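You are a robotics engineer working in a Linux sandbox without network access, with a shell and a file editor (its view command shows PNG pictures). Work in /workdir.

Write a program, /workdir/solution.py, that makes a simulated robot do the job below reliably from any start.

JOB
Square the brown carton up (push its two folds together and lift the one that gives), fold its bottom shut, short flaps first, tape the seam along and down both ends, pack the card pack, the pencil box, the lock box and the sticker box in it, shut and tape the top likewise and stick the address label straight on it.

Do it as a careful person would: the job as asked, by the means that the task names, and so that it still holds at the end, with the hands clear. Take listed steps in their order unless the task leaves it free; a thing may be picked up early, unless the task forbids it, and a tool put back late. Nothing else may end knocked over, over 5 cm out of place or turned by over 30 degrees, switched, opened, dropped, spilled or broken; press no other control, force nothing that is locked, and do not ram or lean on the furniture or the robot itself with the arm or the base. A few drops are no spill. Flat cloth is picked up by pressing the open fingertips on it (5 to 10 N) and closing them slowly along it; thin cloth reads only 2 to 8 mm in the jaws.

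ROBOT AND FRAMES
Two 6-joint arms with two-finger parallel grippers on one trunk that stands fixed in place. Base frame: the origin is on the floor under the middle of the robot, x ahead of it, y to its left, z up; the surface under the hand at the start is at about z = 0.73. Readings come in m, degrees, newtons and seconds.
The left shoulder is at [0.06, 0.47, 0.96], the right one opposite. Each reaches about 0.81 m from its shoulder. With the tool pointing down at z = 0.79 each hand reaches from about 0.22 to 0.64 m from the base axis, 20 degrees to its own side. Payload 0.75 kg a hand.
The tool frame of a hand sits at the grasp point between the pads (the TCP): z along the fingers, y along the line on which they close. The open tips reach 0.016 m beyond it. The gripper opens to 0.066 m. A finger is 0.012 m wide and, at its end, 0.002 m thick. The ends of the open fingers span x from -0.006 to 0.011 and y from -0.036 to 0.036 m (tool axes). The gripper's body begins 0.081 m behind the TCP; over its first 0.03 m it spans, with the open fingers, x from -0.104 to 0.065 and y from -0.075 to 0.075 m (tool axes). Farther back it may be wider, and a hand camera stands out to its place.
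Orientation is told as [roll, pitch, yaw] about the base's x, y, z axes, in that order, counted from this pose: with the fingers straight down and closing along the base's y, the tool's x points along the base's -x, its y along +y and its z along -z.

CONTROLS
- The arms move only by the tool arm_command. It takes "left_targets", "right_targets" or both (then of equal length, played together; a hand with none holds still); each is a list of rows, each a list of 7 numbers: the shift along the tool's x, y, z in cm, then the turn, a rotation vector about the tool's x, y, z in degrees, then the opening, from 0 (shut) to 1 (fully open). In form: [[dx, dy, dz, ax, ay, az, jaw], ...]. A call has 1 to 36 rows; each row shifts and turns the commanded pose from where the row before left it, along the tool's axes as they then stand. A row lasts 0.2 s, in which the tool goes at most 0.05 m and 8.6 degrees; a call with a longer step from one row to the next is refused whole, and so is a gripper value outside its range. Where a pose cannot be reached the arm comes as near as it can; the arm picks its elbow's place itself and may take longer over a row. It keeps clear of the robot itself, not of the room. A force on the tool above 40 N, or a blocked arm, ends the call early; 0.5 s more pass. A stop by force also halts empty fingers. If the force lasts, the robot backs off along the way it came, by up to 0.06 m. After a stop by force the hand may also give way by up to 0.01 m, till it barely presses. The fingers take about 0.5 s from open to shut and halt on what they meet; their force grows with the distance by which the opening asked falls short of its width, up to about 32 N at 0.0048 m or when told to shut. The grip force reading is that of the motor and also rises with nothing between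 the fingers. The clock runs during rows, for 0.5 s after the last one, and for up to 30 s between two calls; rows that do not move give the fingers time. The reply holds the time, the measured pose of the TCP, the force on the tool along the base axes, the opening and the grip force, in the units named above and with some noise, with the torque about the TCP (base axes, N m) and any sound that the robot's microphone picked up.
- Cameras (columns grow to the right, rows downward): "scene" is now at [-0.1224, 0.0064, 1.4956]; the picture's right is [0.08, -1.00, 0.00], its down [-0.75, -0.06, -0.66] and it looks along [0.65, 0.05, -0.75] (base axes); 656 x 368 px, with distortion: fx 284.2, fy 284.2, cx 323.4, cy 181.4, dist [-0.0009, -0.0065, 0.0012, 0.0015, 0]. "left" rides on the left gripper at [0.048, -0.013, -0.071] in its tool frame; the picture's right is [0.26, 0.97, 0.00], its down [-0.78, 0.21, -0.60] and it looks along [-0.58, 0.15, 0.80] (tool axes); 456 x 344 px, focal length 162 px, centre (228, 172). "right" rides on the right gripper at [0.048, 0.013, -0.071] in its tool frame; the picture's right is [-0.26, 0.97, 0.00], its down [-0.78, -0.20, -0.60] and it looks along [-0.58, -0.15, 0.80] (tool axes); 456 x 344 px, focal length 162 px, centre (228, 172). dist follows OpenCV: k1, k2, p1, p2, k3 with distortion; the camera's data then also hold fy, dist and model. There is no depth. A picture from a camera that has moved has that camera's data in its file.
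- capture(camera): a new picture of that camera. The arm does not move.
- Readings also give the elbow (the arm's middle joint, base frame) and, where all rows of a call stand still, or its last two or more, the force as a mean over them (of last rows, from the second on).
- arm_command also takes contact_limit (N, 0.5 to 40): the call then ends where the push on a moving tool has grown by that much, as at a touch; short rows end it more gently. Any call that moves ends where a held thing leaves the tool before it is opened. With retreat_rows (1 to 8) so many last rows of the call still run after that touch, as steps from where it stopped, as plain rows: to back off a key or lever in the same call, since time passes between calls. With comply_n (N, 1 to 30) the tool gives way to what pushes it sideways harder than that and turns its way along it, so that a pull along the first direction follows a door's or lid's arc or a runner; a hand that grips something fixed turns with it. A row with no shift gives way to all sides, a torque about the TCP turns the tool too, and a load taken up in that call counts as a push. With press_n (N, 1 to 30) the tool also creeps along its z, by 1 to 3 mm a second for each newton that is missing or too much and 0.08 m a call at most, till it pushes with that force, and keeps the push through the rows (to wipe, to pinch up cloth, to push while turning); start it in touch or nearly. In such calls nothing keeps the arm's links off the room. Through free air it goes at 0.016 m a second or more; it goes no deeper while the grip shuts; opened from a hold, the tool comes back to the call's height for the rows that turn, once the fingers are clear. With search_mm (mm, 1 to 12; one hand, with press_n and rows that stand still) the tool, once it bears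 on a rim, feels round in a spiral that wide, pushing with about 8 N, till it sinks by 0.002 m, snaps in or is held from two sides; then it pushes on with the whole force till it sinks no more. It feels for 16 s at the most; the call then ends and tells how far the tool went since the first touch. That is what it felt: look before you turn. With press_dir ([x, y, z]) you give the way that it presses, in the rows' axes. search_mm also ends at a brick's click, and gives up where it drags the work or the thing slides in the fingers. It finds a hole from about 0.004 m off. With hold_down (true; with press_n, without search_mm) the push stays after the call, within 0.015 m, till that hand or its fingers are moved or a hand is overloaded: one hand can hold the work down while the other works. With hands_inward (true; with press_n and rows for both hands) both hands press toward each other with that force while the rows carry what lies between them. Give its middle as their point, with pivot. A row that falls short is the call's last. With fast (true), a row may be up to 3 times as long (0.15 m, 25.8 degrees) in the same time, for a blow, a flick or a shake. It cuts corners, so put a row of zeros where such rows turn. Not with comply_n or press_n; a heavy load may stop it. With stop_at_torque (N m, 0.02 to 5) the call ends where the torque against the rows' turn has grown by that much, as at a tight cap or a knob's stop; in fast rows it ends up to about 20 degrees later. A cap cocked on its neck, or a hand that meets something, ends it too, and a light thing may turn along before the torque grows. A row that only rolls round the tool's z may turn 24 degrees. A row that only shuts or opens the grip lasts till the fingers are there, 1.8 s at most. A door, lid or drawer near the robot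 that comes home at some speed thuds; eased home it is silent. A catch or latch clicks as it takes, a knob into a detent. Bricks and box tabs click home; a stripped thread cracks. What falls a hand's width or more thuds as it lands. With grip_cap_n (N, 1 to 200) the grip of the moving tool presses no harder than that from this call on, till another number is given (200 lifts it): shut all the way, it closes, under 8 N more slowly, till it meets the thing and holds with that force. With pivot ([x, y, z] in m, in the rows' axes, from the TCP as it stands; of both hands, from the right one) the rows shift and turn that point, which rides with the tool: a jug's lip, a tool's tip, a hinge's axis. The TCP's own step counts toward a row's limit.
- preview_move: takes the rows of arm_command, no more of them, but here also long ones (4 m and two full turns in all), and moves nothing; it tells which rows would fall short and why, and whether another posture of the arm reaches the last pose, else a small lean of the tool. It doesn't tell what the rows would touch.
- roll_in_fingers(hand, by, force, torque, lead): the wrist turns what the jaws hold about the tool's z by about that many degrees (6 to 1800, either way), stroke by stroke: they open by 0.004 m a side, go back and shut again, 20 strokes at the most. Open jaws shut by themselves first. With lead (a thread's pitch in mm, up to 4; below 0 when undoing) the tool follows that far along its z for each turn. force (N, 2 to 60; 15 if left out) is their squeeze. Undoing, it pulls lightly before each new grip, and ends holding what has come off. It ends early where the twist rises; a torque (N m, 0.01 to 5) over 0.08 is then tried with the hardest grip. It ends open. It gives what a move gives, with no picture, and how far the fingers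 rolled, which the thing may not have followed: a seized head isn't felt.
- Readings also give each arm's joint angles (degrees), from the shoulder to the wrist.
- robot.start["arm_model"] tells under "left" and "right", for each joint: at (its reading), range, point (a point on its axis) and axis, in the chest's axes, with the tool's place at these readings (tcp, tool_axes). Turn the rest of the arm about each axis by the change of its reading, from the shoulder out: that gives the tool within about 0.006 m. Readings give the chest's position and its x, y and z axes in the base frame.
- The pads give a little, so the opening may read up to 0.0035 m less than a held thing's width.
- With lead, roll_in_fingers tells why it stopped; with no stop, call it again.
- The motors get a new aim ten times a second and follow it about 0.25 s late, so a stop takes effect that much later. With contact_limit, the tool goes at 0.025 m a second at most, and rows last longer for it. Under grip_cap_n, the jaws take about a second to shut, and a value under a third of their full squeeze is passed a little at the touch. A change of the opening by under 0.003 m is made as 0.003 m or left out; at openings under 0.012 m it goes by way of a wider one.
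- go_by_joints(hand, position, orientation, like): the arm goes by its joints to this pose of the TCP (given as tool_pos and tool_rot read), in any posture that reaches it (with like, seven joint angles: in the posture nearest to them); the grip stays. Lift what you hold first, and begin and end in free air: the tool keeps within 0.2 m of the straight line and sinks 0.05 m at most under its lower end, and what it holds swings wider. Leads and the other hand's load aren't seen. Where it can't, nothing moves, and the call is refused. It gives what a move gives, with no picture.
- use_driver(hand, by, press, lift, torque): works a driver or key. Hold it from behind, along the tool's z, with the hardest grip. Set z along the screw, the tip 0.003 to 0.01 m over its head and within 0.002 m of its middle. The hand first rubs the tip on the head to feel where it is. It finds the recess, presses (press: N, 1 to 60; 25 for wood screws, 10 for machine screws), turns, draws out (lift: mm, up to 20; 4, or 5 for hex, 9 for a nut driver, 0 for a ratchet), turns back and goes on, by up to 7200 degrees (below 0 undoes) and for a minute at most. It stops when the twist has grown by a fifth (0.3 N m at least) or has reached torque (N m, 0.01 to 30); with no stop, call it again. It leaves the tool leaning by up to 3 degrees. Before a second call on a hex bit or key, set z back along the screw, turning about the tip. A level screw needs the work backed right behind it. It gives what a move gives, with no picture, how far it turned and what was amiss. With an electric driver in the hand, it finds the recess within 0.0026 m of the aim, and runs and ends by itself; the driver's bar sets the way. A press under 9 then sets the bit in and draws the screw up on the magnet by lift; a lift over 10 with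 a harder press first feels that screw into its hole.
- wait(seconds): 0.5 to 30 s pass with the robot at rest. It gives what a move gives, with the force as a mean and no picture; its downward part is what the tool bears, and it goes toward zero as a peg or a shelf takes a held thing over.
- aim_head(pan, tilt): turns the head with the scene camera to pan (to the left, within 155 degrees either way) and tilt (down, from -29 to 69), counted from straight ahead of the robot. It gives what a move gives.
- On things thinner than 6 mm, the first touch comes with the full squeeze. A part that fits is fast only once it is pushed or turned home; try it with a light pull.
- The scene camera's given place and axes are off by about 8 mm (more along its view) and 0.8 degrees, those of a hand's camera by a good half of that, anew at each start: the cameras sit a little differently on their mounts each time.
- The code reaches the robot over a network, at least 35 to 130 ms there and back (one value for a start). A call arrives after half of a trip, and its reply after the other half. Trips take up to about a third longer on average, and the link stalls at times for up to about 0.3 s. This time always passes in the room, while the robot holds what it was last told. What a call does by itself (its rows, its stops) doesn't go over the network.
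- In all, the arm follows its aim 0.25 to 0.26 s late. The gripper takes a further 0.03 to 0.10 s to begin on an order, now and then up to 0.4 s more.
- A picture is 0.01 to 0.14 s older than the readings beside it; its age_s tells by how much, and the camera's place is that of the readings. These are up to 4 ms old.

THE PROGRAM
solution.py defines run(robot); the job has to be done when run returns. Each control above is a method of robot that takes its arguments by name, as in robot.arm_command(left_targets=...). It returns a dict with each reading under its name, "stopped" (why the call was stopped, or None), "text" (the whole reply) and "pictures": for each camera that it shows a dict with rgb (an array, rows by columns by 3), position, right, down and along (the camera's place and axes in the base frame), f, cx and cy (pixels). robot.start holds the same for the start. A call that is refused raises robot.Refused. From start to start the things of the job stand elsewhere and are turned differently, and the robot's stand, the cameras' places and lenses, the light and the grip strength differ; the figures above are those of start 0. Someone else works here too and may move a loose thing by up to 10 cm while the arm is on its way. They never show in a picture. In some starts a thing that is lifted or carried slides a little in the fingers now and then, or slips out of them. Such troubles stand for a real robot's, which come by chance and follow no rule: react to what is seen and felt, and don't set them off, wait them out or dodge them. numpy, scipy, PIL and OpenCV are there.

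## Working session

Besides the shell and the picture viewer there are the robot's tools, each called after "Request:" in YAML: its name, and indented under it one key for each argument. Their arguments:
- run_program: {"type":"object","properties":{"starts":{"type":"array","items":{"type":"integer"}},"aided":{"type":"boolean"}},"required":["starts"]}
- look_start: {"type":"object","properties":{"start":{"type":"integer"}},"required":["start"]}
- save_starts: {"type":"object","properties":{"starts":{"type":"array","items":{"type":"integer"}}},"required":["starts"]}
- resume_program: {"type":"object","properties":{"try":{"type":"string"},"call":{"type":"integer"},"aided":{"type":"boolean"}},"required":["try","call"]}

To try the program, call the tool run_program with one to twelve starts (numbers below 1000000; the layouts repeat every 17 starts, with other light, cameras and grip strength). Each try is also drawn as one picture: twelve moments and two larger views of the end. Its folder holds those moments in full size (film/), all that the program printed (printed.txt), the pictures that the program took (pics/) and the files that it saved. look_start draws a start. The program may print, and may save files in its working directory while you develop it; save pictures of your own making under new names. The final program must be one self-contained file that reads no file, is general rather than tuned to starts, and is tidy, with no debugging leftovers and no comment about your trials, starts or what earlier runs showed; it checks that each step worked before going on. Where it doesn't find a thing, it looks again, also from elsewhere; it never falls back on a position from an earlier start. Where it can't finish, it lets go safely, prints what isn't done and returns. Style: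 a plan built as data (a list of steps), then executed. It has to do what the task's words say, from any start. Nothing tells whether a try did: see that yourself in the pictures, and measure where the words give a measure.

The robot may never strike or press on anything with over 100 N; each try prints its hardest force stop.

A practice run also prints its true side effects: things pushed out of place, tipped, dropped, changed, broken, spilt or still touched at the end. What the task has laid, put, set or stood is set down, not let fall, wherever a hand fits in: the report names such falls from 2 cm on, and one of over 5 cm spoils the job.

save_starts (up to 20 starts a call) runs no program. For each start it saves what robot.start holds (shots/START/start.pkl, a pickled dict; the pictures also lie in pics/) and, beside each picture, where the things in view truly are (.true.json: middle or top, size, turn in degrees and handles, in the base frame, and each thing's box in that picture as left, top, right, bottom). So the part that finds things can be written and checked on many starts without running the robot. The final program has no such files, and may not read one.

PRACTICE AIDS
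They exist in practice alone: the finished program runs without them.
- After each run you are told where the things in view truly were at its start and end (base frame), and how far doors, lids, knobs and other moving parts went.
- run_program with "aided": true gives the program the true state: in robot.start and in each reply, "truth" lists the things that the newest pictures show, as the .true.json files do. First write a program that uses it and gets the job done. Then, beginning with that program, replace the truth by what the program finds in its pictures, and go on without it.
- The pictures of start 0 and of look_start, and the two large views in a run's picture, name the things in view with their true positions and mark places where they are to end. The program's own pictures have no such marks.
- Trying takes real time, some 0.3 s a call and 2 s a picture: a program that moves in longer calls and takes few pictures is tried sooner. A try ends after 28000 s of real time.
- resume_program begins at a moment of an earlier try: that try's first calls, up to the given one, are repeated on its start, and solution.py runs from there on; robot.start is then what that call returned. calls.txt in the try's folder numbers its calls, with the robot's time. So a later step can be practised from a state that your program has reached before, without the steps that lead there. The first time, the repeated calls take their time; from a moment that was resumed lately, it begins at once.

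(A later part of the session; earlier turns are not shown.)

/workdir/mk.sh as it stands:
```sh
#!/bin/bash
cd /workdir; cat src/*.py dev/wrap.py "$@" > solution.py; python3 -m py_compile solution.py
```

```bash
cd /workdir; ls dev; cat last.sh rs.sh; cat dev/src.py dev/fake.py; ls runs | tail -5
```

```text
an_cam.py
an_fric.py
an_kp.py
an_kp2.py
an_reach.py
an_sag.py
an_sag2.py
an_tab.py
base.py
dbg.py
dump.py
e1.py
e10.py
e11.py
e12.py
e13.py
e14.py
e15.py
e16.py
e17.py
e18.py
e19.py
e2.py
e20.py
e21.py
e22.py
e23.py
e24.py
e25.py
e26.py
e27.py
e28.py
e29.py
e3.py
e30.py
e31.py
e32.py
e33.py
e34.py
e35.py
e36.py
e37.py
e38.py
e39.py
e39b.py
e4.py
e40.py
e41.py
e42.py
e5.py
e6.py
e7.py
e8.py
e9.py
fake.py
g.py
kin.py
layouts.py
lib0.py
lib1.py
mot.py
src.py
t_tune.py
vis.py
vis0.py
worlds.pkl
wrap.py
#!/bin/bash
d=$(ls -d /workdir/runs/* | sort -t/ -k4 -n | tail -1); cat $d/printed.txt | sed 's/ M \[[^]]*\]//; s/ tNone//; s/  */ /g; s/\[ /[/g; s/ \]/]/g' | cut -c1-${1:-200}
#!/bin/bash
# rs.sh RUN CALL files... : build solution.py with the Bot state of that call
cd /workdir; r=$1; c=$2; shift 2; ./mk.sh "$@"
python3 - <<PY
import pickle,base64,glob
m=pickle.load(open(glob.glob('runs/$r*')[0]+'/marks.pkl','rb'))[$c]
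open('solution.py','a').write('\nINIT=%r\n'%base64.b64encode(m).decode())
PY
import glob as _g
for _f in sorted(_g.glob('/workdir/src/*.py')): exec(compile(open(_f).read(),_f,'exec'))
import pickle,json,glob,os,sys,time
np.set_printoptions(precision=3,suppress=True,linewidth=190)
def read(r,h): return T(r[h+'_tool_pos'],Rotation.from_euler('xyz',r[h+'_tool_rot'],degrees=True).as_matrix()@DOWN)
from PIL import Image
def load(run):
    """list of (call, camera, picture, reply)"""
    d=glob.glob('/workdir/runs/'+run)[0]; out=[]; last={}; J={}
    for f in sorted(glob.glob(d+'/pics/*.json')): J[f]=json.load(open(f))
    used=set()
    for i,(n,k,r) in enumerate(pickle.load(open(d+"/log.pkl","rb"))):
        last=r={**last,**r}
        for c,p in r['pictures'].items():
            f=[x for x,j in J.items() if x not in used and x.endswith(c+'.json') and np.allclose(j['position'],p['position'],atol=1e-4) and abs(j.get('age_s',0)-p.get('age_s',0))<1e-4]
            if f: used.add(f[0]); out.append((i,c,dict(p,rgb=np.array(Image.open(f[0].replace('.json','.png')).convert('RGB'))),r))
    return out
def draw(view,shape,place=None,s=2,crop=None,mask=False):
    im=view.rgb.copy()
    if mask: im[view.free<.5]=(im[view.free<.5]*.5+[0,0,90]).astype(np.uint8)
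    im=cv2.resize(im,None,fx=s,fy=s,interpolation=cv2.INTER_CUBIC); P=Pieces(view,shape,place)
    if len(P.edge):
        P.nearest_edges()
        for e,f,t,h in zip(P.ends,P.found,P.trust,P.hidden[:,4]):
            a,b=((e+.5)*s-.5)*16; a,b=a*.75+b*.25,a*.25+b*.75
            cv2.line(im,tuple(a.astype(int)),tuple(b.astype(int)),(0,120,255) if h else (0,255,0) if t>.4 and abs(f)<1.5 else (255,0,0),1,cv2.LINE_AA,4)
    if crop: im=im[int(crop[1]*s):int(crop[3]*s),int(crop[0]*s):int(crop[2]*s)]
    return im
def sheet(ims,cols,name='a'):
    h=max(i.shape[0] for i in ims); w=max(i.shape[1] for i in ims); ims=[np.pad(i,((0,h-i.shape[0]),(0,w-i.shape[1]),(0,0))) for i in ims]; ims+=[ims[0]*0]*(-len(ims)%cols)
    Image.fromarray(np.vstack([np.hstack(ims[i:i+cols]) for i in range(0,len(ims),cols)])).save(f'/workdir/v/{name}.png')
SURVEYS={int(d.split('start')[1])%17:os.path.basename(d) for d in sorted(glob.glob('/workdir/runs/071_*'))+sorted(glob.glob('/workdir/runs/07[23]_*'))}
def truth_of(L):
    tr={}
    for i,c,p,r in L:
        for t in r.get('truth',[]): tr[t['name']]=t
    return tr
def true_spots(tr):
    o={n:np.array([*tr[n]['centre'][:2],tr[n]['yaw']]) for n in ITEMS}
    c=tr['brown carton inside']; o['flat']=np.array([*(np.array(c['top'])+Rz(c['yaw']+90)@[.04,0,0])[:2],c['yaw']+90])
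    o['gun']=np.array([*tr['red tape gun']['centre'][:2],tr['red tape gun']['yaw']]); t=tr['label feeder']; o['feeder']=np.array([*t['centre'][:2],t['yaw']+90]); return o
def miss(n,a,b):
    d=np.array(a)-b; d[2]=wrap(d[2],90 if n=='sticker box' else 180 if n in ITEMS else 360); return d*[1000,1000,1]
"""dry run of solution.py on a kinematic stand-in: python3 dev/fake.py START"""
import sys,pickle,json,copy,os
exec(open('/workdir/solution.py').read())
class Fake:
    class Refused(Exception): pass
    def __init__(s,n):
        s.start=pickle.load(open(f'/workdir/shots/{n}/start.pkl','rb')); tr={}
        for c in('scene','left','right'):
            for t in json.load(open(f'/workdir/shots/{n}/pics/000_{c}.true.json'))['things']: tr[t['name']]=t
        s.start['truth']=list(tr.values()); s.r=copy.copy(s.start)
        s.M={h:T(s.r[h+'_tool_pos'],Rotation.from_euler('xyz',s.r[h+'_tool_rot'],degrees=True).as_matrix()@DOWN) for h in SIDE}
    def arm_command(s,**k):
        s.r=dict(s.r)
        for h in SIDE:
            assert len(k.get(h+'_targets',[]))<=36
            for row in k.get(h+'_targets',[]):
                assert np.linalg.norm(row[:3])<=5*(3 if k.get('fast') else 1) and np.linalg.norm(row[3:6])<=8.6*(3 if k.get('fast') else 1),row
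                s.M[h]=s.M[h]@T(np.array(row[:3])/100,rotm(row[3:6])); q,m=joints_for(h,s.M[h])
                if m<-2: print('FAKE unreachable',h,q,m)
                s.r[h+'_finger_gap']=round(row[6]*0.0659,4)
            s.r[h+'_tool_pos']=list(s.M[h][:3,3]); s.r[h+'_tool_rot']=list(Rotation.from_matrix(s.M[h][:3,:3]@DOWN).as_euler('xyz',degrees=True))
        s.r['t']=round(s.r['t']+.5+.2*len(k.get('left_targets',k.get('right_targets'))),1); return s.r
    def __getattr__(s,n): return lambda **k: s.r
os.makedirs('/tmp/fake',exist_ok=True); os.chdir('/tmp/fake'); run(Fake(int(sys.argv[1])))
072_start28
072_start38
073_start30
073_start31
073_start32
```

```bash
cd /workdir/dev; for f in e13 e22 e23 ; do echo "#### $f"; cat $f.py; done; cat mot.py | head -90
```

```text
#### e13
def body(b):
    C=flat_frame(b)
    b.call('aim_head',pan=-8,tilt=52)
    RL=lambda t:Rz(-90)@Ry(-t)@R0; RR=lambda t:Rz(90)@Ry(-t)@R0
    cor=(-.006,0,.016)
    L=lambda y,z,t: C@tip([0,y,z],RL(t),cor); R=lambda y,z,t: C@tip([0,y,z],RR(t),cor)
    D=lambda y,z: C@tip([0,y,z],Rz(45)@R0)
    b.swing('right',D(-.09,.05),tag='over'); b.move('right',D(-.09,.003),step=.008,tag='press'); b.move('right',D(-.045,.003),step=.008,tag='drag')
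    b.move('right',D(-.045,.06),tag='up'); b.pic('scene'); C=flat_frame(b)
    tl,tr=13,22
    b.play({'left':b.jpath('left',L(.12,.05,tl)),'right':b.jpath('right',R(-.275,.05,tr))},{'left':.7,'right':.7},tag='over')
    b.move2([L(.118,.04,tl),L(.118,.022,tl)],[R(-.27,.04,tr),R(-.27,.027,tr)],step=.012,tag='down')
    touch(b,'left',[0,0,-.035]); touch(b,'right',[0,0,-.035])
    zl=app(inv(C)@b.at('left'),cor)[2]; zr=app(inv(C)@b.at('right'),cor)[2]
    b.move2([L(.095,zl,tl)],[R(-.257,zr+.001,tr)],step=.005,tag='in')
    b.move('right',R(-.247,zr+.013,tr),R(-.239,zr+.041,tr),step=.005,tag='lift')
    for k in range(8):
        snap(b); th=b.fresh['brown carton left wall']['now']
        if th>8: break
        b.move('right',sh(b.cmd['right'],[-.001,.006,0.001]),step=.003)
    else: return
    def both(th,psi,tl,tr,push,up):
        u=np.array([np.cos(np.radians(psi)),np.sin(np.radians(psi))]); a=np.radians(th-psi); w=np.array([-np.cos(a),np.sin(a)])
        H=np.array([-.105,.004]); pl=H+.21*u; pr=H+.15*w; d=unit(pl-pr)*push/2
        return L(*(pl-d+[0,zl+up-.004]),tl),R(*(pr+d+[0,zr+up-.012]),tr)
    def go(a,c,n,tag):
        P=[both(*(np.array(a)+(np.array(c)-a)*(i+1)/n)) for i in range(n)]
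        b.move2([p[0] for p in P],[p[1] for p in P],step=.008,turn=4,tag=tag); snap(b); return c
    s=(35,0,20,20,.015,0); go(s,s,1,'35')
    s=go(s,(80,0,45,10,.01,0),4,'80'); snap(b,'left','right')
    s=go(s,(105,12,55,0,.01,.006),4,'105'); snap(b,'left','right')
    s=go(s,(135,25,70,0,.01,.008),4,'135'); snap(b,'left','right')
    s=go(s,(110,8,60,0,.01,.006),4,'110')
    s=go(s,(90,0,50,0,.0,.002),3,'90')
    s=go(s,(70,0,50,0,-.02,.002),2,'off')
    b.call('wait',seconds=5); snap(b)
    s=go(s,(50,0,50,0,-.03,.002),2,'off')
    b.call('wait',seconds=20); snap(b)
#### e22
def body(b):
    b.move2([sh(b.cmd['left'],[0,.02,.02]),sh(b.cmd['left'],[0,.15,.2])],[sh(b.cmd['right'],[0,-.02,.01]),sh(b.cmd['right'],[0,-.04,.04])])
    b.move('right',sh(b.cmd['right'],[0,0,.1]))
    b.pic('scene'); C=tube(b); th=np.radians(wall(b)); a=30
    G=lambda a:Ry(a)@Rz(25)@aim(X,-Z)
    P=C@T([-.122+.012,-.15*np.cos(th)-.005,.004+.15*np.sin(th)+.010],G(a)); back=sh(P,[-.028,0,0])
    b.swing('right',sh(back,[0,0,.06]),jaw=1,tag='over'); b.move('right',back,P,step=.012,tag='in')
    b.play({'right':[sh(P,[0,0,z]) for z in(.004,.008,.014,.02,.026)]},{'right':0},tag='pinch')
    y=P[1,3]; x=P[0,3]
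    b.move('right',T([x+.01,y,.97],G(38)),T([x+.02,y,1.01],G(58)),T([x+.04,y,1.05],G(80)),T([.44,-.07,1.02],G(92)),T([.485,-.07,.99],G(94)),step=.015,turn=5,tag='lift'); snap(b)
    b.move('right',T([.485,-.07,.962],G(94)),step=.005,tag='down'); snap(b)
    w=np.array(b.fresh['brown carton back wall']['centre']); S=T([w[0]-.077,w[1],.73],Rz(b.fresh['brown carton']['yaw']+90)); print('S',S[:3,3],w)
    RL=Rz(-90)@Ry(-42)@R0; Hn=np.array([.015,.105,.164])
    def F(al,r=.048,off=0): return S@tip(Hn+Rx(al)@[0,.004+off,r],RL)
    b.swing('left',sh(F(0,off=.05),[0,0,.02]),jaw=0,tag='over'); b.move('left',F(0,off=.04),F(0),step=.008,tag='in'); snap(b)
    al=0
    for to in(20,45,90,110,130):
        b.move('left',*[F(x) for x in np.arange(al+5,to+1,5)],step=.008,tag=f'to{to}'); snap(b)
        b.move('left',F(to,off=.05),step=.012,tag='off'); snap(b)
        al=max(0,to-45); b.move('left',F(al,off=.01),step=.012)
    b.move('left',F(0,off=.05)); b.call('wait',seconds=20); snap(b,'left','scene')
#### e23
def body(b):
    b.grip('right',.6); b.move('right',sh(b.cmd['right'],[0,-.03,.065]),sh(b.cmd['right'],[-.06,-.15,.09]),step=.02,tag='off'); snap(b)
    S=stand(b); print('S',S[:3,3],rotv(S[:3,:3]))
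    def F(h,al,tau,g=None,r=.054,off=0):
        s=-SIDE[h]; rho=np.radians(al+tau)
        if g is None: g=(.004*np.cos(rho)+(.076-r)*np.sin(rho))*np.clip((100-al-tau)/25,0,1)
        R=Rx(-s*tau)@R0
        return S@tip(np.array([0,s*.105,.164])+Rx(s*al)@[0,s*(.004+off),r],R,(0,s*g/2,.016))
    both=lambda f,**k:b.move2(f('left'),f('right'),**k)
    b.play({h:b.jpath(h,sh(F(h,0,25,0),[0,0,.055])) for h in SIDE},{h:1 for h in SIDE},tag='over')
    both(lambda h:[F(h,0,18)],step=.012,tag='down'); snap(b,'left','right','scene')
    b.play({h:[b.cmd[h]]*6 for h in SIDE},{h:0 for h in SIDE},grip_cap_n=8,tag='pinch'); snap(b)
    S=T([.39,-.01,.733]); both(lambda h:[F(h,0,6)],step=.008,tag='carry'); snap(b); S=T([.39,-.01,.73])
    tau=lambda al:np.interp(al,[0,45,90,130],[6,24,42,34])
    al=0
    for to in(15,30,45,65,90,110,130):
        both(lambda h:[F(h,x,tau(x)) for x in np.arange(al+5,to+1,5)],step=.008,tag=f'to{to}'); snap(b); al=to
    both(lambda h:[b.cmd[h]@T([0,0,-.05]),b.cmd[h]@T([0,0,-.13])],step=.015,tag='off'); snap(b)
    b.call('wait',seconds=20); snap(b)
np.set_printoptions(precision=3,suppress=True,linewidth=190)
X,Y,Z=np.eye(3)
def unit(v): v=np.asarray(v,float); return v/np.linalg.norm(v)
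def rotv(R): return Rot.from_matrix(R).as_rotvec(degrees=True)
def rotm(v): return Rot.from_rotvec(v,degrees=True).as_matrix()
def T(p=(0,0,0),R=np.eye(3)):
    M=np.eye(4); M[:3,:3]=R; M[:3,3]=p; return M
def inv(M): return T(-M[:3,:3].T@M[:3,3],M[:3,:3].T)
def app(M,p): return np.asarray(p,float)@M[:3,:3].T+M[:3,3]
def aim(z,y):
    z=unit(z); x=unit(np.cross(y,z)); return np.array([x,np.cross(z,x),z]).T
def mix(A,B,f): return T(A[:3,3]+(B[:3,3]-A[:3,3])*f,A[:3,:3]@rotm(rotv(A[:3,:3].T@B[:3,:3])*f))
def dist(A,B): return np.linalg.norm(A[:3,3]-B[:3,3]),np.linalg.norm(rotv(A[:3,:3].T@B[:3,:3]))
def sh(M,d): return T(M[:3,3]+np.asarray(d,float),M[:3,:3])
class Unreachable(Exception): pass
class Bot:
    def __init__(s,robot):
        s.robot=robot; s.marks={}; s.mem={}; s.r=robot.start; s.truth={}; s.note(robot.start)
        s.cmd={h:s.at(h) for h in SIDE}; s.jaw={h:min(1,s.r[h+'_finger_gap']/0.0659) for h in SIDE}; s.verbose=True; s.n=0
    def note(s,r):
        if 'truth' in r:
            s.fresh={t['name']:t for t in r['truth']}; s.truth.update(s.fresh)
    def call(s,name,**k):
        r=getattr(s.robot,name)(**k); s.note(r); s.n+=1
        if 't' in r: s.r=r
        s.mark()
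        for l in r['text'].split('\n'):
            if ':' not in l and l!='taken' or 'sound' in l or 'micro' in l or 'heard' in l: print('   !',l)
        return r
    def mark(s): s.marks[s.n]=pickle.dumps({k:v for k,v in s.__dict__.items() if k in('cmd','jaw','truth','fresh','n','mem')})
    def at(s,h): return T(*pose(s.r,h))
    def q(s,h): return joints(s.r,h)
    def force(s,h): return np.array(s.r[h+'_ft_force'])
    def gap(s,h): return s.r[h+'_finger_gap']
    def pic(s,c): return s.call('capture',camera=c)['pictures'][c]
    def play(s,paths,jaws=None,check=True,tag='',**opt):
        """paths: hand -> list of poses, one per row"""
        n=max(len(p) for p in paths.values()); jaws=jaws or {}
        paths={h:list(p)+[p[-1]]*(n-len(p)) for h,p in paths.items()}
        if check:
            for h,p in paths.items():
                q=s.q(h)
                for i,M in enumerate(p):
                    q2,m=ik(h,M[:3,3],M[:3,:3],q)
                    if m<0: raise Unreachable(f'{h} {tag} row {i}/{n} {M[:3,3]} {q2} {m:.1f}')
                    q=q2
        for a in range(0,n,36):
            args={};before=dict(s.cmd)
            for h,p in paths.items():
                rows=[];M=s.cmd[h]; J=jaws.get(h,s.jaw[h]); J=[J]*n if np.isscalar(J) else list(J)+[J[-1]]*(n-len(J))
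                for N,j in zip(p[a:a+36],J[a:a+36]):
                    D=inv(M)@N; rows.append([float(v) for v in (*D[:3,3]*100,*rotv(D[:3,:3]),j)]); M=N
                args[h+'_targets']=rows; s.cmd[h]=M; s.jaw[h]=rows[-1][6]
            r=s.call('arm_command',**args,**opt)
            for k in r:
                if 'out of reach' in k: h=k.split()[0]; print('   SHORT',h,r[k]); s.cmd[h]=s.at(h)
            if r['stopped']:
                if 'as was asked' not in r['stopped']: print('   STOP',r['stopped'][:90])
                for h,p in paths.items():
                    if 'now the measured' in r['stopped']: s.cmd[h]=s.at(h); continue
                    c=[before[h]]+p[a:a+36]; c=[mix(A,B,f) for A,B in zip(c,c[1:]) for f in np.linspace(0,1,11)]
                    s.cmd[h]=min(c,key=lambda M:np.dot(dist(M,s.at(h)),(1,0.002)))
                if 'held thing left' in r['stopped'] and not opt.get('contact_limit'):
                    k=a+int(r['stopped'].split('row ')[1].split()[0].strip(':'))-1
                    rest={h:s.dense(h,[p[k]])+p[k+1:] for h,p in paths.items()}
                    return s.play(rest,{h:j if np.isscalar(j) else j[-1] for h,j in jaws.items()},check,tag,**opt)
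                break
        s.mark()
        if s.verbose:
            for h in paths:
                f=lambda v:','.join(f'{x:.0f}' for x in v)
                print(f"#{s.n} {s.r['t']:.0f}s {tag} {h[0]} at {f(s.at(h)[:3,3]*1000)} err {f((s.at(h)-s.cmd[h])[:3,3]*1000)} F {f(s.force(h))} gap {s.gap(h)*1000:.1f} q {f(s.q(h))}")
        return not r['stopped']
    def dense(s,h,way,step=0.04,turn=8.):
        out=[];M=s.cmd[h]
        for N in way:
            d,a=dist(M,N); n=max(1,int(np.ceil(max(d/step,a/turn)-1e-6))); out+=[mix(M,N,(i+1)/n) for i in range(n)]; M=N
        return out
    def move(s,h,*way,step=0.04,turn=8.,jaw=None,hold=0,**opt):
        p=s.dense(h,way,step,turn); return s.play({h:p+[p[-1]]*hold},None if jaw is None else {h:jaw},**opt)
    def move2(s,L,R,step=0.04,turn=8.,jaws=None,hold=0,**opt):
        out={'left':[],'right':[]}; A,B=s.cmd['left'],s.cmd['right']
        for A2,B2 in zip(L,R):
            n=max(1,int(np.ceil(max(*np.divide(dist(A,A2),(step,turn)),*np.divide(dist(B,B2),(step,turn)))-1e-6)))
            out['left']+=[mix(A,A2,(i+1)/n) for i in range(n)]; out['right']+=[mix(B,B2,(i+1)/n) for i in range(n)]; A,B=A2,B2
        return s.play({h:p+[p[-1]]*hold for h,p in out.items()},jaws,**opt)
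    def jpath(s,h,M,like=None,step=0.04,turn=8.):
        q0=ik(h,s.cmd[h][:3,3],s.cmd[h][:3,:3],s.q(h))[0]; q1,m=ik(h,M[:3,3],M[:3,:3],like)
        if m<0: raise Unreachable(f'{h} {M[:3,3]} {q1} {m:.1f}')
        if q0 is None: q0=s.q(h)
```

```bash
cd /workdir/dev; for f in e24 e25 e26 e27 e33 e34 e35 e37 e38 e40; do echo "#### $f"; cat $f.py; done; cat an_reach.py
```

```text
#### e24
def body(b):
    S=stand(b)
    G=T([.077,0,.234],Ry(90)@Rz(25)@aim(X,-Z))
    b.move('left',sh(b.cmd['left'],[0,.1,.05]),grip_cap_n=200)
    b.move('right',sh(b.cmd['right'],[0,-.03,.07]),jaw=1); b.swing('right',sh(S@G,[0,-.02,.05])); b.move('right',S@G,step=.012); b.grip('right',0,grip_cap_n=200); snap(b)
    E=T([.38,-.08,.735],Rz(-45)); b.move('right',sh(S@G,[0,0,.006]),E@G,sh(E@G,[0,0,-.005]),step=.012,turn=5,tag='turn'); b.grip('right',1); b.move('right',sh(b.cmd['right'],[-.01,-.01,.055]),step=.015); snap(b)
    S=stand(b)@T(R=Rz(90)); print('S',S[:3,3],rotv(S[:3,:3]))
    beta={'left':0,'right':20}
    def F(h,al,tau,g=None,r=.054,off=0):
        s=-SIDE[h]; rho=np.radians(al+tau)
        if g is None: g=(.004*np.cos(rho)+(.076-r)*np.sin(rho))*np.clip((100-al-tau)/25,0,1)
        R=Rx(-s*tau)@Ry(-beta[h])@R0
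        return S@tip(np.array([0,s*.075,.168])+Rx(s*al)@[0,s*(.004+off),r],R,(0,s*g/2,.016))
    both=lambda f,**k:b.move2(f('left'),f('right'),**k)
    b.play({h:b.jpath(h,sh(F(h,0,28,0),[0,0,.055])) for h in SIDE},{h:.8 for h in SIDE},tag='over')
    both(lambda h:[F(h,0,20)],step=.012,tag='down'); snap(b,'left','right','scene')
    b.play({h:[b.cmd[h]]*6 for h in SIDE},{h:0 for h in SIDE},grip_cap_n=8,tag='pinch'); snap(b)
    tau=lambda al:np.interp(al,[0,45,90,130],[20,36,45,45])
    al=0
    for to in(15,30,45,65,90,110,125):
        both(lambda h:[F(h,x,tau(x)) for x in np.arange(al+5,to+1,5)],step=.008,tag=f'to{to}'); snap(b); al=to
    both(lambda h:[sh(b.cmd[h],[0,0,.04])@T([0,0,-.02]),sh(b.cmd[h],[0,0,.06])@T([0,0,-.1])],step=.015,tag='off'); snap(b)
#### e25
def body(b):
    S=stand(b); hz=.164
    RR=lambda t:Rz(90)@Ry(-t)@R0@Rz(180); RL=lambda t:Rz(-90)@Ry(-t)@R0
    H2=lambda z:S@tip([.015,-.068,hz+z],RR(48))
    H1=lambda x,y,z,t=33,o=0:S@tip([x,y,hz+z],Rx(-o)@Ry(-t)@R0)
    b.move('left',sh(b.cmd['left'],[0,.03,.05]),grip_cap_n=200); b.move('right',sh(b.cmd['right'],[0,-.03,.03]),grip_cap_n=200)
    b.swing('right',H2(.06)); b.move('right',H2(-.016),step=.008,tag='hold'); snap(b)
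    b.swing('left',H1(.048,.018,.10,33,8),jaw=1); snap(b,'left','scene')
    b.move('left',H1(.048,.018,.05),H1(.048,.016,-.02),step=.008,tag='down'); snap(b,'left','scene')
    b.move('left',H1(.048,0,-.048),step=.005,tag='mid'); snap(b,'left','scene')
    b.move('right',H2(.03),step=.012,tag='off'); snap(b,'left','scene')
    def P(h,be,back=0):
        s=SIDE[h]; R=RR(75) if s>0 else RL(75)
        return S@T([s*.075,0,hz+.004],Ry(-s*be))@T([s*.002,-s*(.097+back),.047],R)
    b.move('right',sh(P('right',0,.05),[-.02,0,0]),P('right',0,.045),jaw=.7,step=.02); b.move('right',P('right',0),step=.012,tag='in'); snap(b,'right','scene')
    b.grip('right',0,tag='pinch'); snap(b)
    b.move('right',*[P('right',x) for x in range(5,41,5)],tag='roll'); snap(b,'left','scene')
    b.grip('left',.3); snap(b)
    b.move('left',H1(.03,0,.01,22,5),H1(.012,.005,.07,10,22),H1(.01,.03,.12,10,35),step=.012,turn=5,tag='out'); snap(b)
    b.move('right',*[P('right',x) for x in range(45,71,5)],tag='roll'); snap(b)
    b.move('left',sh(b.cmd['left'],[-.04,.13,0])); b.swing('left',P('left',0,.05),jaw=.7); b.move('left',P('left',0),step=.012,tag='in'); snap(b,'left','scene')
    b.grip('left',0,tag='pinch'); snap(b)
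    b.move('left',*[P('left',x) for x in range(5,41,5)],tag='roll'); snap(b)
    b.move('left',*[P('left',x) for x in range(45,71,5)],tag='roll'); snap(b)
    b.move2([P('left',x) for x in(75,80,85)],[P('right',x) for x in(75,80,85)],tag='roll'); snap(b)
    b.move2([P('left',x) for x in(70,55,40)],[P('right',x) for x in(70,55,40)],turn=5,tag='back'); snap(b)
    b.play({h:[b.cmd[h]]*3 for h in SIDE},{h:.3 for h in SIDE}); b.move2([P('left',40,.07)],[P('right',40,.07)],step=.015,tag='off'); snap(b)
#### e26
def body(b):
    S=stand(b); hz=.168
    b.move2([sh(b.cmd['left'],[0,.1,.1])],[sh(b.cmd['right'],[0,-.03,.1])],grip_cap_n=200)
    G=T([-.077,0,.232],Ry(90)@Rz(15)@aim(X,-Z))
    b.swing('right',sh(S@G,[0,-.01,.05]),jaw=1); b.move('right',S@G,step=.012); b.grip('right',0); snap(b)
    E=lambda a:T([.38,-.05,.733],Rz(a))
    b.move('right',sh(S@G,[0,0,.003]),E(35)@G,E(65)@G,sh(E(65)@G,[0,0,-.003]),step=.012,turn=5,tag='turn'); b.grip('right',.6); b.move('right',b.cmd['right']@T([0,0,-.06]),step=.015); 
    b.move('right',sh(b.cmd['right'],[-.05,-.12,0])); snap(b)
    S=stand(b); print('S',S[:3,3],rotv(S[:3,:3]))
    def F(h,al,p,r=.052,off=0,y=0):
        s=-SIDE[h]; R=Ry(90-p)@R0 if s>0 else Ry(p-90)@R0@Rz(180)
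        return S@tip(np.array([s*.075,y,hz])+Ry(-s*al)@[s*(.004+off),0,r],R,(-.006*np.clip(al/60,0,1),0,.016))
    b.play({'left':b.jpath('left',F('left',36,35,off=.04,y=.03)),'right':b.jpath('right',F('right',0,35,off=.04))},{'left':.8,'right':.8}); snap(b,'left','scene')
    b.move2([F('left',36,35,y=.03)],[F('right',0,35)],step=.012,tag='in'); snap(b)
    for f0,f1 in((0,.33),(.33,.66),(.66,1)):
        fs=np.linspace(f0,f1,7)[1:]
        b.move2([F('left',36+f*60,35-10*f,y=.03) for f in fs],[F('right',f*96,35) for f in fs],step=.012,tag='fold'); snap(b)
    snap(b,'left','right')
    L=lambda x,z,p=18:S@tip([x,.03,hz+z],Ry(90-p)@R0,(-.006,0,.016))
    b.move('right',sh(b.cmd['right'],S[:3,:3]@[-.015,0,0]),step=.005)
    b.move('left',L(.02,.008),L(-.02,.008),L(-.02,-.006),step=.005,tag='over'); snap(b,'left','scene')
    b.move('right',sh(b.cmd['right'],[0,-.01,.05]),step=.012); snap(b,'left','scene')
    b.move('right',sh(b.cmd['right'],[0,-.2,.05])); b.call('aim_head',pan=-25,tilt=50); snap(b)
    g=b.truth['red tape gun']; G=T(g['centre'],Rz(g['yaw']))
    H=T([-0.052,-0.017,-0.002],Ry(-20)@R0@Rz(180))
    b.swing('right',sh(G@H,[0,0,.1]),jaw=1,tag='over'); b.move('right',G@H,step=.012,tag='down'); b.grip('right',0,tag='grip'); snap(b,'right','scene')
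    b.move('right',sh(G@H,[.02,0,.1]),sh(G@H,[.03,0,.2]),step=.012,tag='lift'); snap(b,'right','scene')
    H=T([-0.052,-0.017,-0.002],Ry(-50)@R0@Rz(180))
    G=true_gun(b,(b.at('right')@inv(H))[:3,:3]); H=inv(G)@b.at('right'); print('H',H[:3,3],rotv(H[:3,:3]@Rz(180)@R0))
#### e27
def body(b):
    S=stand(b); hz=.168
    def P(be,back=0):
        return S@T([-.075,0,hz],Ry(be))@T([-.002,.093+back,.05],Rz(-90)@Ry(-72)@R0@Rz(180))
    b.swing('left',sh(P(0,.07),[-.02,.08,.06]),jaw=.7); b.move('left',P(0,.07),step=.02); b.move('left',P(0),step=.012,tag='in'); snap(b,'left','scene')
    b.grip('left',0,tag='pinch'); snap(b)
    if b.gap('left')<.001: return
    b.move('left',*[P(x) for x in range(5,41,5)],tag='roll'); snap(b)
    b.move('left',*[P(x) for x in range(45,81,5)],tag='roll'); snap(b,'left','scene')
    b.move('left',*[P(x) for x in range(70,39,-10)],turn=5,tag='back'); b.grip('left',.4); b.move('left',P(40,.06),step=.015); 
    b.move('left',sh(b.cmd['left'],[0,.1,.08])); snap(b)
    S=stand(b); print('S',S[:3,3],rotv(S[:3,:3]))
    def F(h,al,p,r=.056,off=0,y=.03,f=0):
        s=-SIDE[h]; R=Ry(90-p)@R0 if s>0 else Ry(p-90)@R0@Rz(180)
        return loaded(b,h,S@tip(np.array([s*.075,y,hz])+Ry(-s*al)@[s*(.004+off),0,r],R,(-.006*np.clip(al/60,0,1),0,.016)),S[:3,:3]@Ry(-s*al)@[s*f,0,0])
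    b.play({h:b.jpath(h,sh(F(h,38,40,off=.04),[0,0,.03])) for h in SIDE},{'left':.7,'right':.7}); snap(b,'left','scene')
    b.move2([F('left',38,40)],[F('right',38,45)],step=.012,tag='in'); snap(b)
    for a0,a1 in((38,60),(60,75),(75,90)):
        fs=np.linspace(a0,a1,5)[1:]
        b.move2([F('left',a,np.interp(a,[38,90],[40,28]),f=(a-30)/6) for a in fs],[F('right',a,50,r=np.interp(a,[60,90],[.056,.045]),f=(a-30)/6) for a in fs],step=.012,tag='fold'); snap(b)
    snap(b,'left','right')
    L=lambda x,z,F=0,p=28:loaded(b,'left',S@tip([x,.03,hz+z],Ry(90-p)@R0,(-.006,0,.016)),[0,0,F])
    b.move('left',L(.015,.012,8),L(-.018,.012,8),L(-.018,.004,16),step=.005,tag='over'); snap(b,'left','scene')
    b.move('right',sh(b.cmd['right'],[0,-.02,.07]),step=.012); snap(b,'left','scene')
    b.move('left',L(-.018,.004,22),step=.005,tag='more'); snap(b,'left','scene')
    b.move('right',sh(b.cmd['right'],[0,-.15,.05])); b.call('aim_head',pan=-25,tilt=50); snap(b)
    g=b.truth['red tape gun']; G=T(g['centre'],Rz(g['yaw']))
    H=T([-0.056,-0.017,-0.002],Ry(-20)@R0@Rz(180))
    b.swing('right',sh(G@H,[0,0,.1]),jaw=1,tag='over'); b.move('right',G@H,step=.012,tag='down'); b.grip('right',0,tag='grip')
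    b.move('right',sh(G@H,[.02,0,.1]),sh(G@H,[.03,0,.2]),step=.012,tag='lift'); snap(b)
    H=T([-0.052,-0.017,-0.002],Ry(-30)@R0@Rz(180))
    G=true_gun(b,(b.at('right')@inv(H))[:3,:3]); H=inv(G)@b.at('right'); print('H',H[:3,3],rotv(H[:3,:3]@Rz(180)@R0)); b.mem['H']=H; b.mem['S']=S; b.call('aim_head',pan=-8,tilt=50); snap(b)
#### e33
def body(b):
    S=T([.387,-.043,.73],Rz(67)); top=.170
    g=lambda s,z,t,x=0:gunpose(S,s,z,t,x)@b.mem['H']
    s=-.115; z=top-.025
    for k in range(16):
        b.move('right',g(s,z,20,-.006),step=.005); M=(S[:3,:3].T@b.r['right_moment'])[0]; print('   M',M,s,z); gstate(b,S)
        s+=np.clip((1.1-M)*.02,-.005,.007)
        if M>.9: z-=.008
#### e34
def body(b):
    snap(b); S=stand(b); print('S',S[:3,3],rotv(S[:3,:3]))
    def F(h,al,tau,r=.06,off=0):
        s=-SIDE[h]; return S@tip(np.array([0,s*.105,.164])+Rx(s*al)@[0,s*off,r],Rx(-s*tau)@R0)
    both=lambda f,**k:b.move2(f('left'),f('right'),**k)
    # straddle each flap's free edge with half-open jaws, then swing it
    b.play({h:b.jpath(h,sh(F(h,45,35,.1),[0,0,.03])) for h in SIDE},{h:0 for h in SIDE},grip_cap_n=200)
    both(lambda h:[F(h,80,35,.085),F(h,82,30,.068)],step=.008,tag='under'); snap(b)
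    tau=lambda a:np.interp(a,[-90,0,80],[20,20,30])
    for to in(0,-30,-60,-85):
        both(lambda h:[F(h,x,tau(x),.064) for x in np.arange(70 if to==0 else to+50,to-1,-5)],step=.008,tag=f'to{to}'); snap(b); print(b.r['left_moment'],b.r['right_moment'])
        both(lambda h:[F(h,x,tau(x),.064) for x in np.arange(to,75,10)],step=.012,tag=f'back'); snap(b)
#### e35
def body(b):
    S=T([.427,-.062,.73],Rz(71)); top=.170
    g=lambda s,z,t,x=0:gunpose(S,s,z,t,x)@b.mem['H']
    b.move('right',g(-.15,top-.03,25),g(-.16,top+.04,35),step=.012); gstate(b,S)
    b.move('left',sh(b.cmd['left'],[0,.01,.05]),sh(b.cmd['left'],[-.05,.2,.08]))
    b.move('right',g(-.05,top+.08,50),g(0,top+.08,60,-.05),g(.08,.26,70,-.18)); 
    G=T([.416,-.476,.759],Rz(10)); H=T([-.05,-.02,0],Ry(-36)@R0@Rz(180))
    b.swing('right',sh(G@H,[0,0,.12]));
    b.move('right',sh(G@H,[0,0,.02]),step=.012); touch(b,'right',[0,0,-.03],limit=6); b.grip('right',1)
    b.move('right',sh(b.cmd['right'],[0.02,0,.15])); snap(b)
    look(b,'left',[.42,.2,.88],[.53,.16,.8]); snap(b,'left')
    look(b,'left',[.48,.29,.84],[.53,.16,.8],low=.77); snap(b,'left')
    print(b.fresh.get('address label'),b.fresh.get('label feeder'))
#### e37
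def body(b):
    def lab(*c):
        snap(b,*c); print('   ',{k:v for k,v in b.fresh.get('address label',{}).items() if k not in('name','box','size')},b.fresh.get('label feeder',{}).get('centre'),b.r.get('heard'),b.r['left_moment'])
    G=lambda p,yaw=0:Rz(yaw)@Ry(p)@aim(X,Z)
    t=b.truth['address label']; L=T(t['centre'],Rz(t['yaw']+90))
    P=lambda x,z=0,p=12,y=-.026:L@tip([x,y,z],G(p))
    b.swing('left',P(-.09,.05,20,0),jaw=.3); b.move('left',P(-.045,.011),step=.012)
    b.move('left',P(-.017,.011),step=.008); lab('left'); b.grip('left',0,grip_cap_n=200); lab('left')
    for x,y,z,p in((-.014,-.026,.022,25),(-.008,-.024,.030,40),(0,-.020,.038,55),(.008,-.014,.046,65),(.016,-.008,.055,70),(.024,0,.065,70),(.03,0,.09,70)):
        b.move('left',P(x,z,p,y),step=.003,turn=4); lab('left')
    lab('scene')
#### e38
def body(b):
    def lab(*c):
        snap(b,*c); print('   ',{k:v for k,v in b.fresh.get('address label',{}).items() if k not in('name','box','size')},b.r.get('heard'),b.r['left_moment'])
    S=T([.457,-.09,.90],Rz(-23))
    G=lambda p,yaw=0:Rz(yaw)@Ry(p)@aim(X,Z)
    P=lambda x,y,z,p=29:S@tip([x,y,z],G(p))
    b.move('left',sh(b.cmd['left'],[-.05,0,.1])); b.swing('left',P(-.03,.015,.06)); lab('left','scene')
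    b.move('left',P(-.03,.015,.025),step=.008); lab('left','scene')
    touch(b,'left',[0,0,-.035],limit=4); lab('left','scene')
    t=b.fresh['address label']; c=np.array(t['centre']); c[2]=.9
    Q=lambda d:T(c,S[:3,:3])@tip(d,Rz(100)@Ry(-25)@R0)
    b.swing('right',sh(Q([0,0,.1]),[0,-.12,0]),jaw=0); b.swing('right',Q([.015,0,.04])); b.move('right',Q([.015,0,.02]),step=.01); touch(b,'right',[0,0,-.035],limit=8); lab('left','scene')
    b.grip('left',.15); lab('left')
    b.move('left',b.cmd['left']@T([0,0,-.015]),step=.003); lab('left')
    b.move('left',b.cmd['left']@T([0,0,-.04]),step=.005); lab('left')
    b.move('right',sh(b.cmd['right'],[0,0,.05]),step=.01); lab('left','right','scene')
#### e40
def body(b):
    b.pic('scene'); c=b.fresh['brown carton inside']; az=c['yaw']+180; print(c)
    D=T([*c['top'][:2],.73],Rz(az-33)); E=T([.385,-.04,.73],Rz(100)); F=T([.385,-.04,.73],Rz(95)); N=12
    def V(h,D,z,a,p,off=0,f=0):
        s=-SIDE[h]; R=aim(-s*X,Y*s); R=R if R[2,0]>0 else R@Rz(180)
        M=D@T([0,0,z],Rx(-a))@T([s*.102,0,0],Rz(-12))@tip([s*off,0,0],Ry(-s*p)@R)
        return loaded(b,h,M,D[:3,:3]@[s*f,0,0],(0,0,.016))
    def both(f,**k):
        b.move2(f('left'),f('right'),**k); d=app(b.at('left'),[0,0,.016])-app(b.at('right'),[0,0,.016]); print('   apart',np.linalg.norm(d).round(3),d[2].round(3)); return np.linalg.norm(d)
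    b.play({h:b.jpath(h,V(h,D,.24,0,25,.06)) for h in SIDE},{h:1 for h in SIDE},grip_cap_n=200); snap(b)
    both(lambda h:[V(h,D,.125,0,20,.045)],step=.02,tag='down')
    both(lambda h:[V(h,D,.124,0,20,.005)],step=.01,tag='in'); snap(b,'left','right','scene')
    d0=both(lambda h:[V(h,D,.124,0,20,0,N)],step=.008,tag='squeeze'); snap(b,'left','right','scene')
    d=both(lambda h:[V(h,mix(D,E,f*f),.124+.08*f,0,20*(1-f),0,N) for f in np.linspace(0,1,7)[1:]],step=.012,turn=5,tag='lift'); snap(b)
    if d<d0-.03: return
    for a0 in(0,60,120): d=both(lambda h:[V(h,E,.204,a,0,0,N) for a in np.arange(a0+6,a0+61,6)],turn=6.1,tag='roll'); snap(b)
    if d<d0-.03: return
    for f0 in(0,.5): both(lambda h:[V(h,mix(E,F,f),.204-.125*f,180,-25*f,0,N) for f in np.linspace(f0,f0+.5,5)[1:]],step=.012,turn=5,tag='lower'); snap(b)
    both(lambda h:[V(h,F,.044,180,-28,0,N)],step=.005,tag='down'); snap(b)
    both(lambda h:[V(h,F,.046,180,-28,0.02)],step=.008,tag='free'); snap(b)
    both(lambda h:[sh(V(h,F,.05,180,-30,0.05),[0,0,.03]),sh(V(h,F,.05,180,-30,0.07),[0,0,.15])],step=.02,tag='off'); snap(b)
exec(open('/workdir/dev/src.py').read())
def keys(S):
    K={}
    for ph,hh in(('B',ON_FLAPS),('T',ON_BOTTOM)):
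        M=raised(S,hh)
        for h in SIDE: K[ph+'short'+h[0]]=[(h,short_pinch(M,h,a)) for a in(0,45,90,115)]
        K[ph+'toggle']=[('right',toggle(M,.045,y,z)) for y,z in((-.02,.09),(0,-.02))]
        K[ph+'side']=[('left',side_pinch(M,a,b)) for a in((0,40,80) if ph=='B' else(-35,0,40,80)) for b in(0,.045)]
        K[ph+'push']=[('right',long_push(M,'right',a,33)) for a in(-35,0,90)]
        K[ph+'hold']=[('left',holding(M,x,z=z)) for x,z in((-.018,0),(.06,.05))]
        g=lambda *a:('right',gun_at(M,*a)@GUN_HANGING)
        K[ph+'far']=[g(-.15,.09,82),g(-.11,-.0,82),g(-.12,.055,80)]
        K[ph+'top']=[g(-.09,.045,60),g(0,.045,55),g(.1,.045,50)]
        K[ph+'near']=[g(.11,.045,28),g(.11,.005,28)]
    return K
def rate(h,P):
    q,m=joints_for(h,P); pts=app(P,np.vstack([HAND_BODY,finger_points(1)])); return m,off_the_robot(pts)*1000
if __name__=='__main__':
  print(' '*17,' '.join(f'{k:>8}' for k in keys(T())))
  for az in(135,145,155,165):
    for x,y in((.36,-.06),(.40,-.04),(.44,-.04),(.36,-.12),(.40,-.10),(.44,-.10),(.40,-.15)):
        K=keys(on_table([x,y,az-90])); print(f'{az} {x:.2f} {y:.2f}   ',' '.join('%4.0f/%3.0f'%tuple(np.min([rate(*p) for p in v],0).clip(-99,99)) for v in K.values()))
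```

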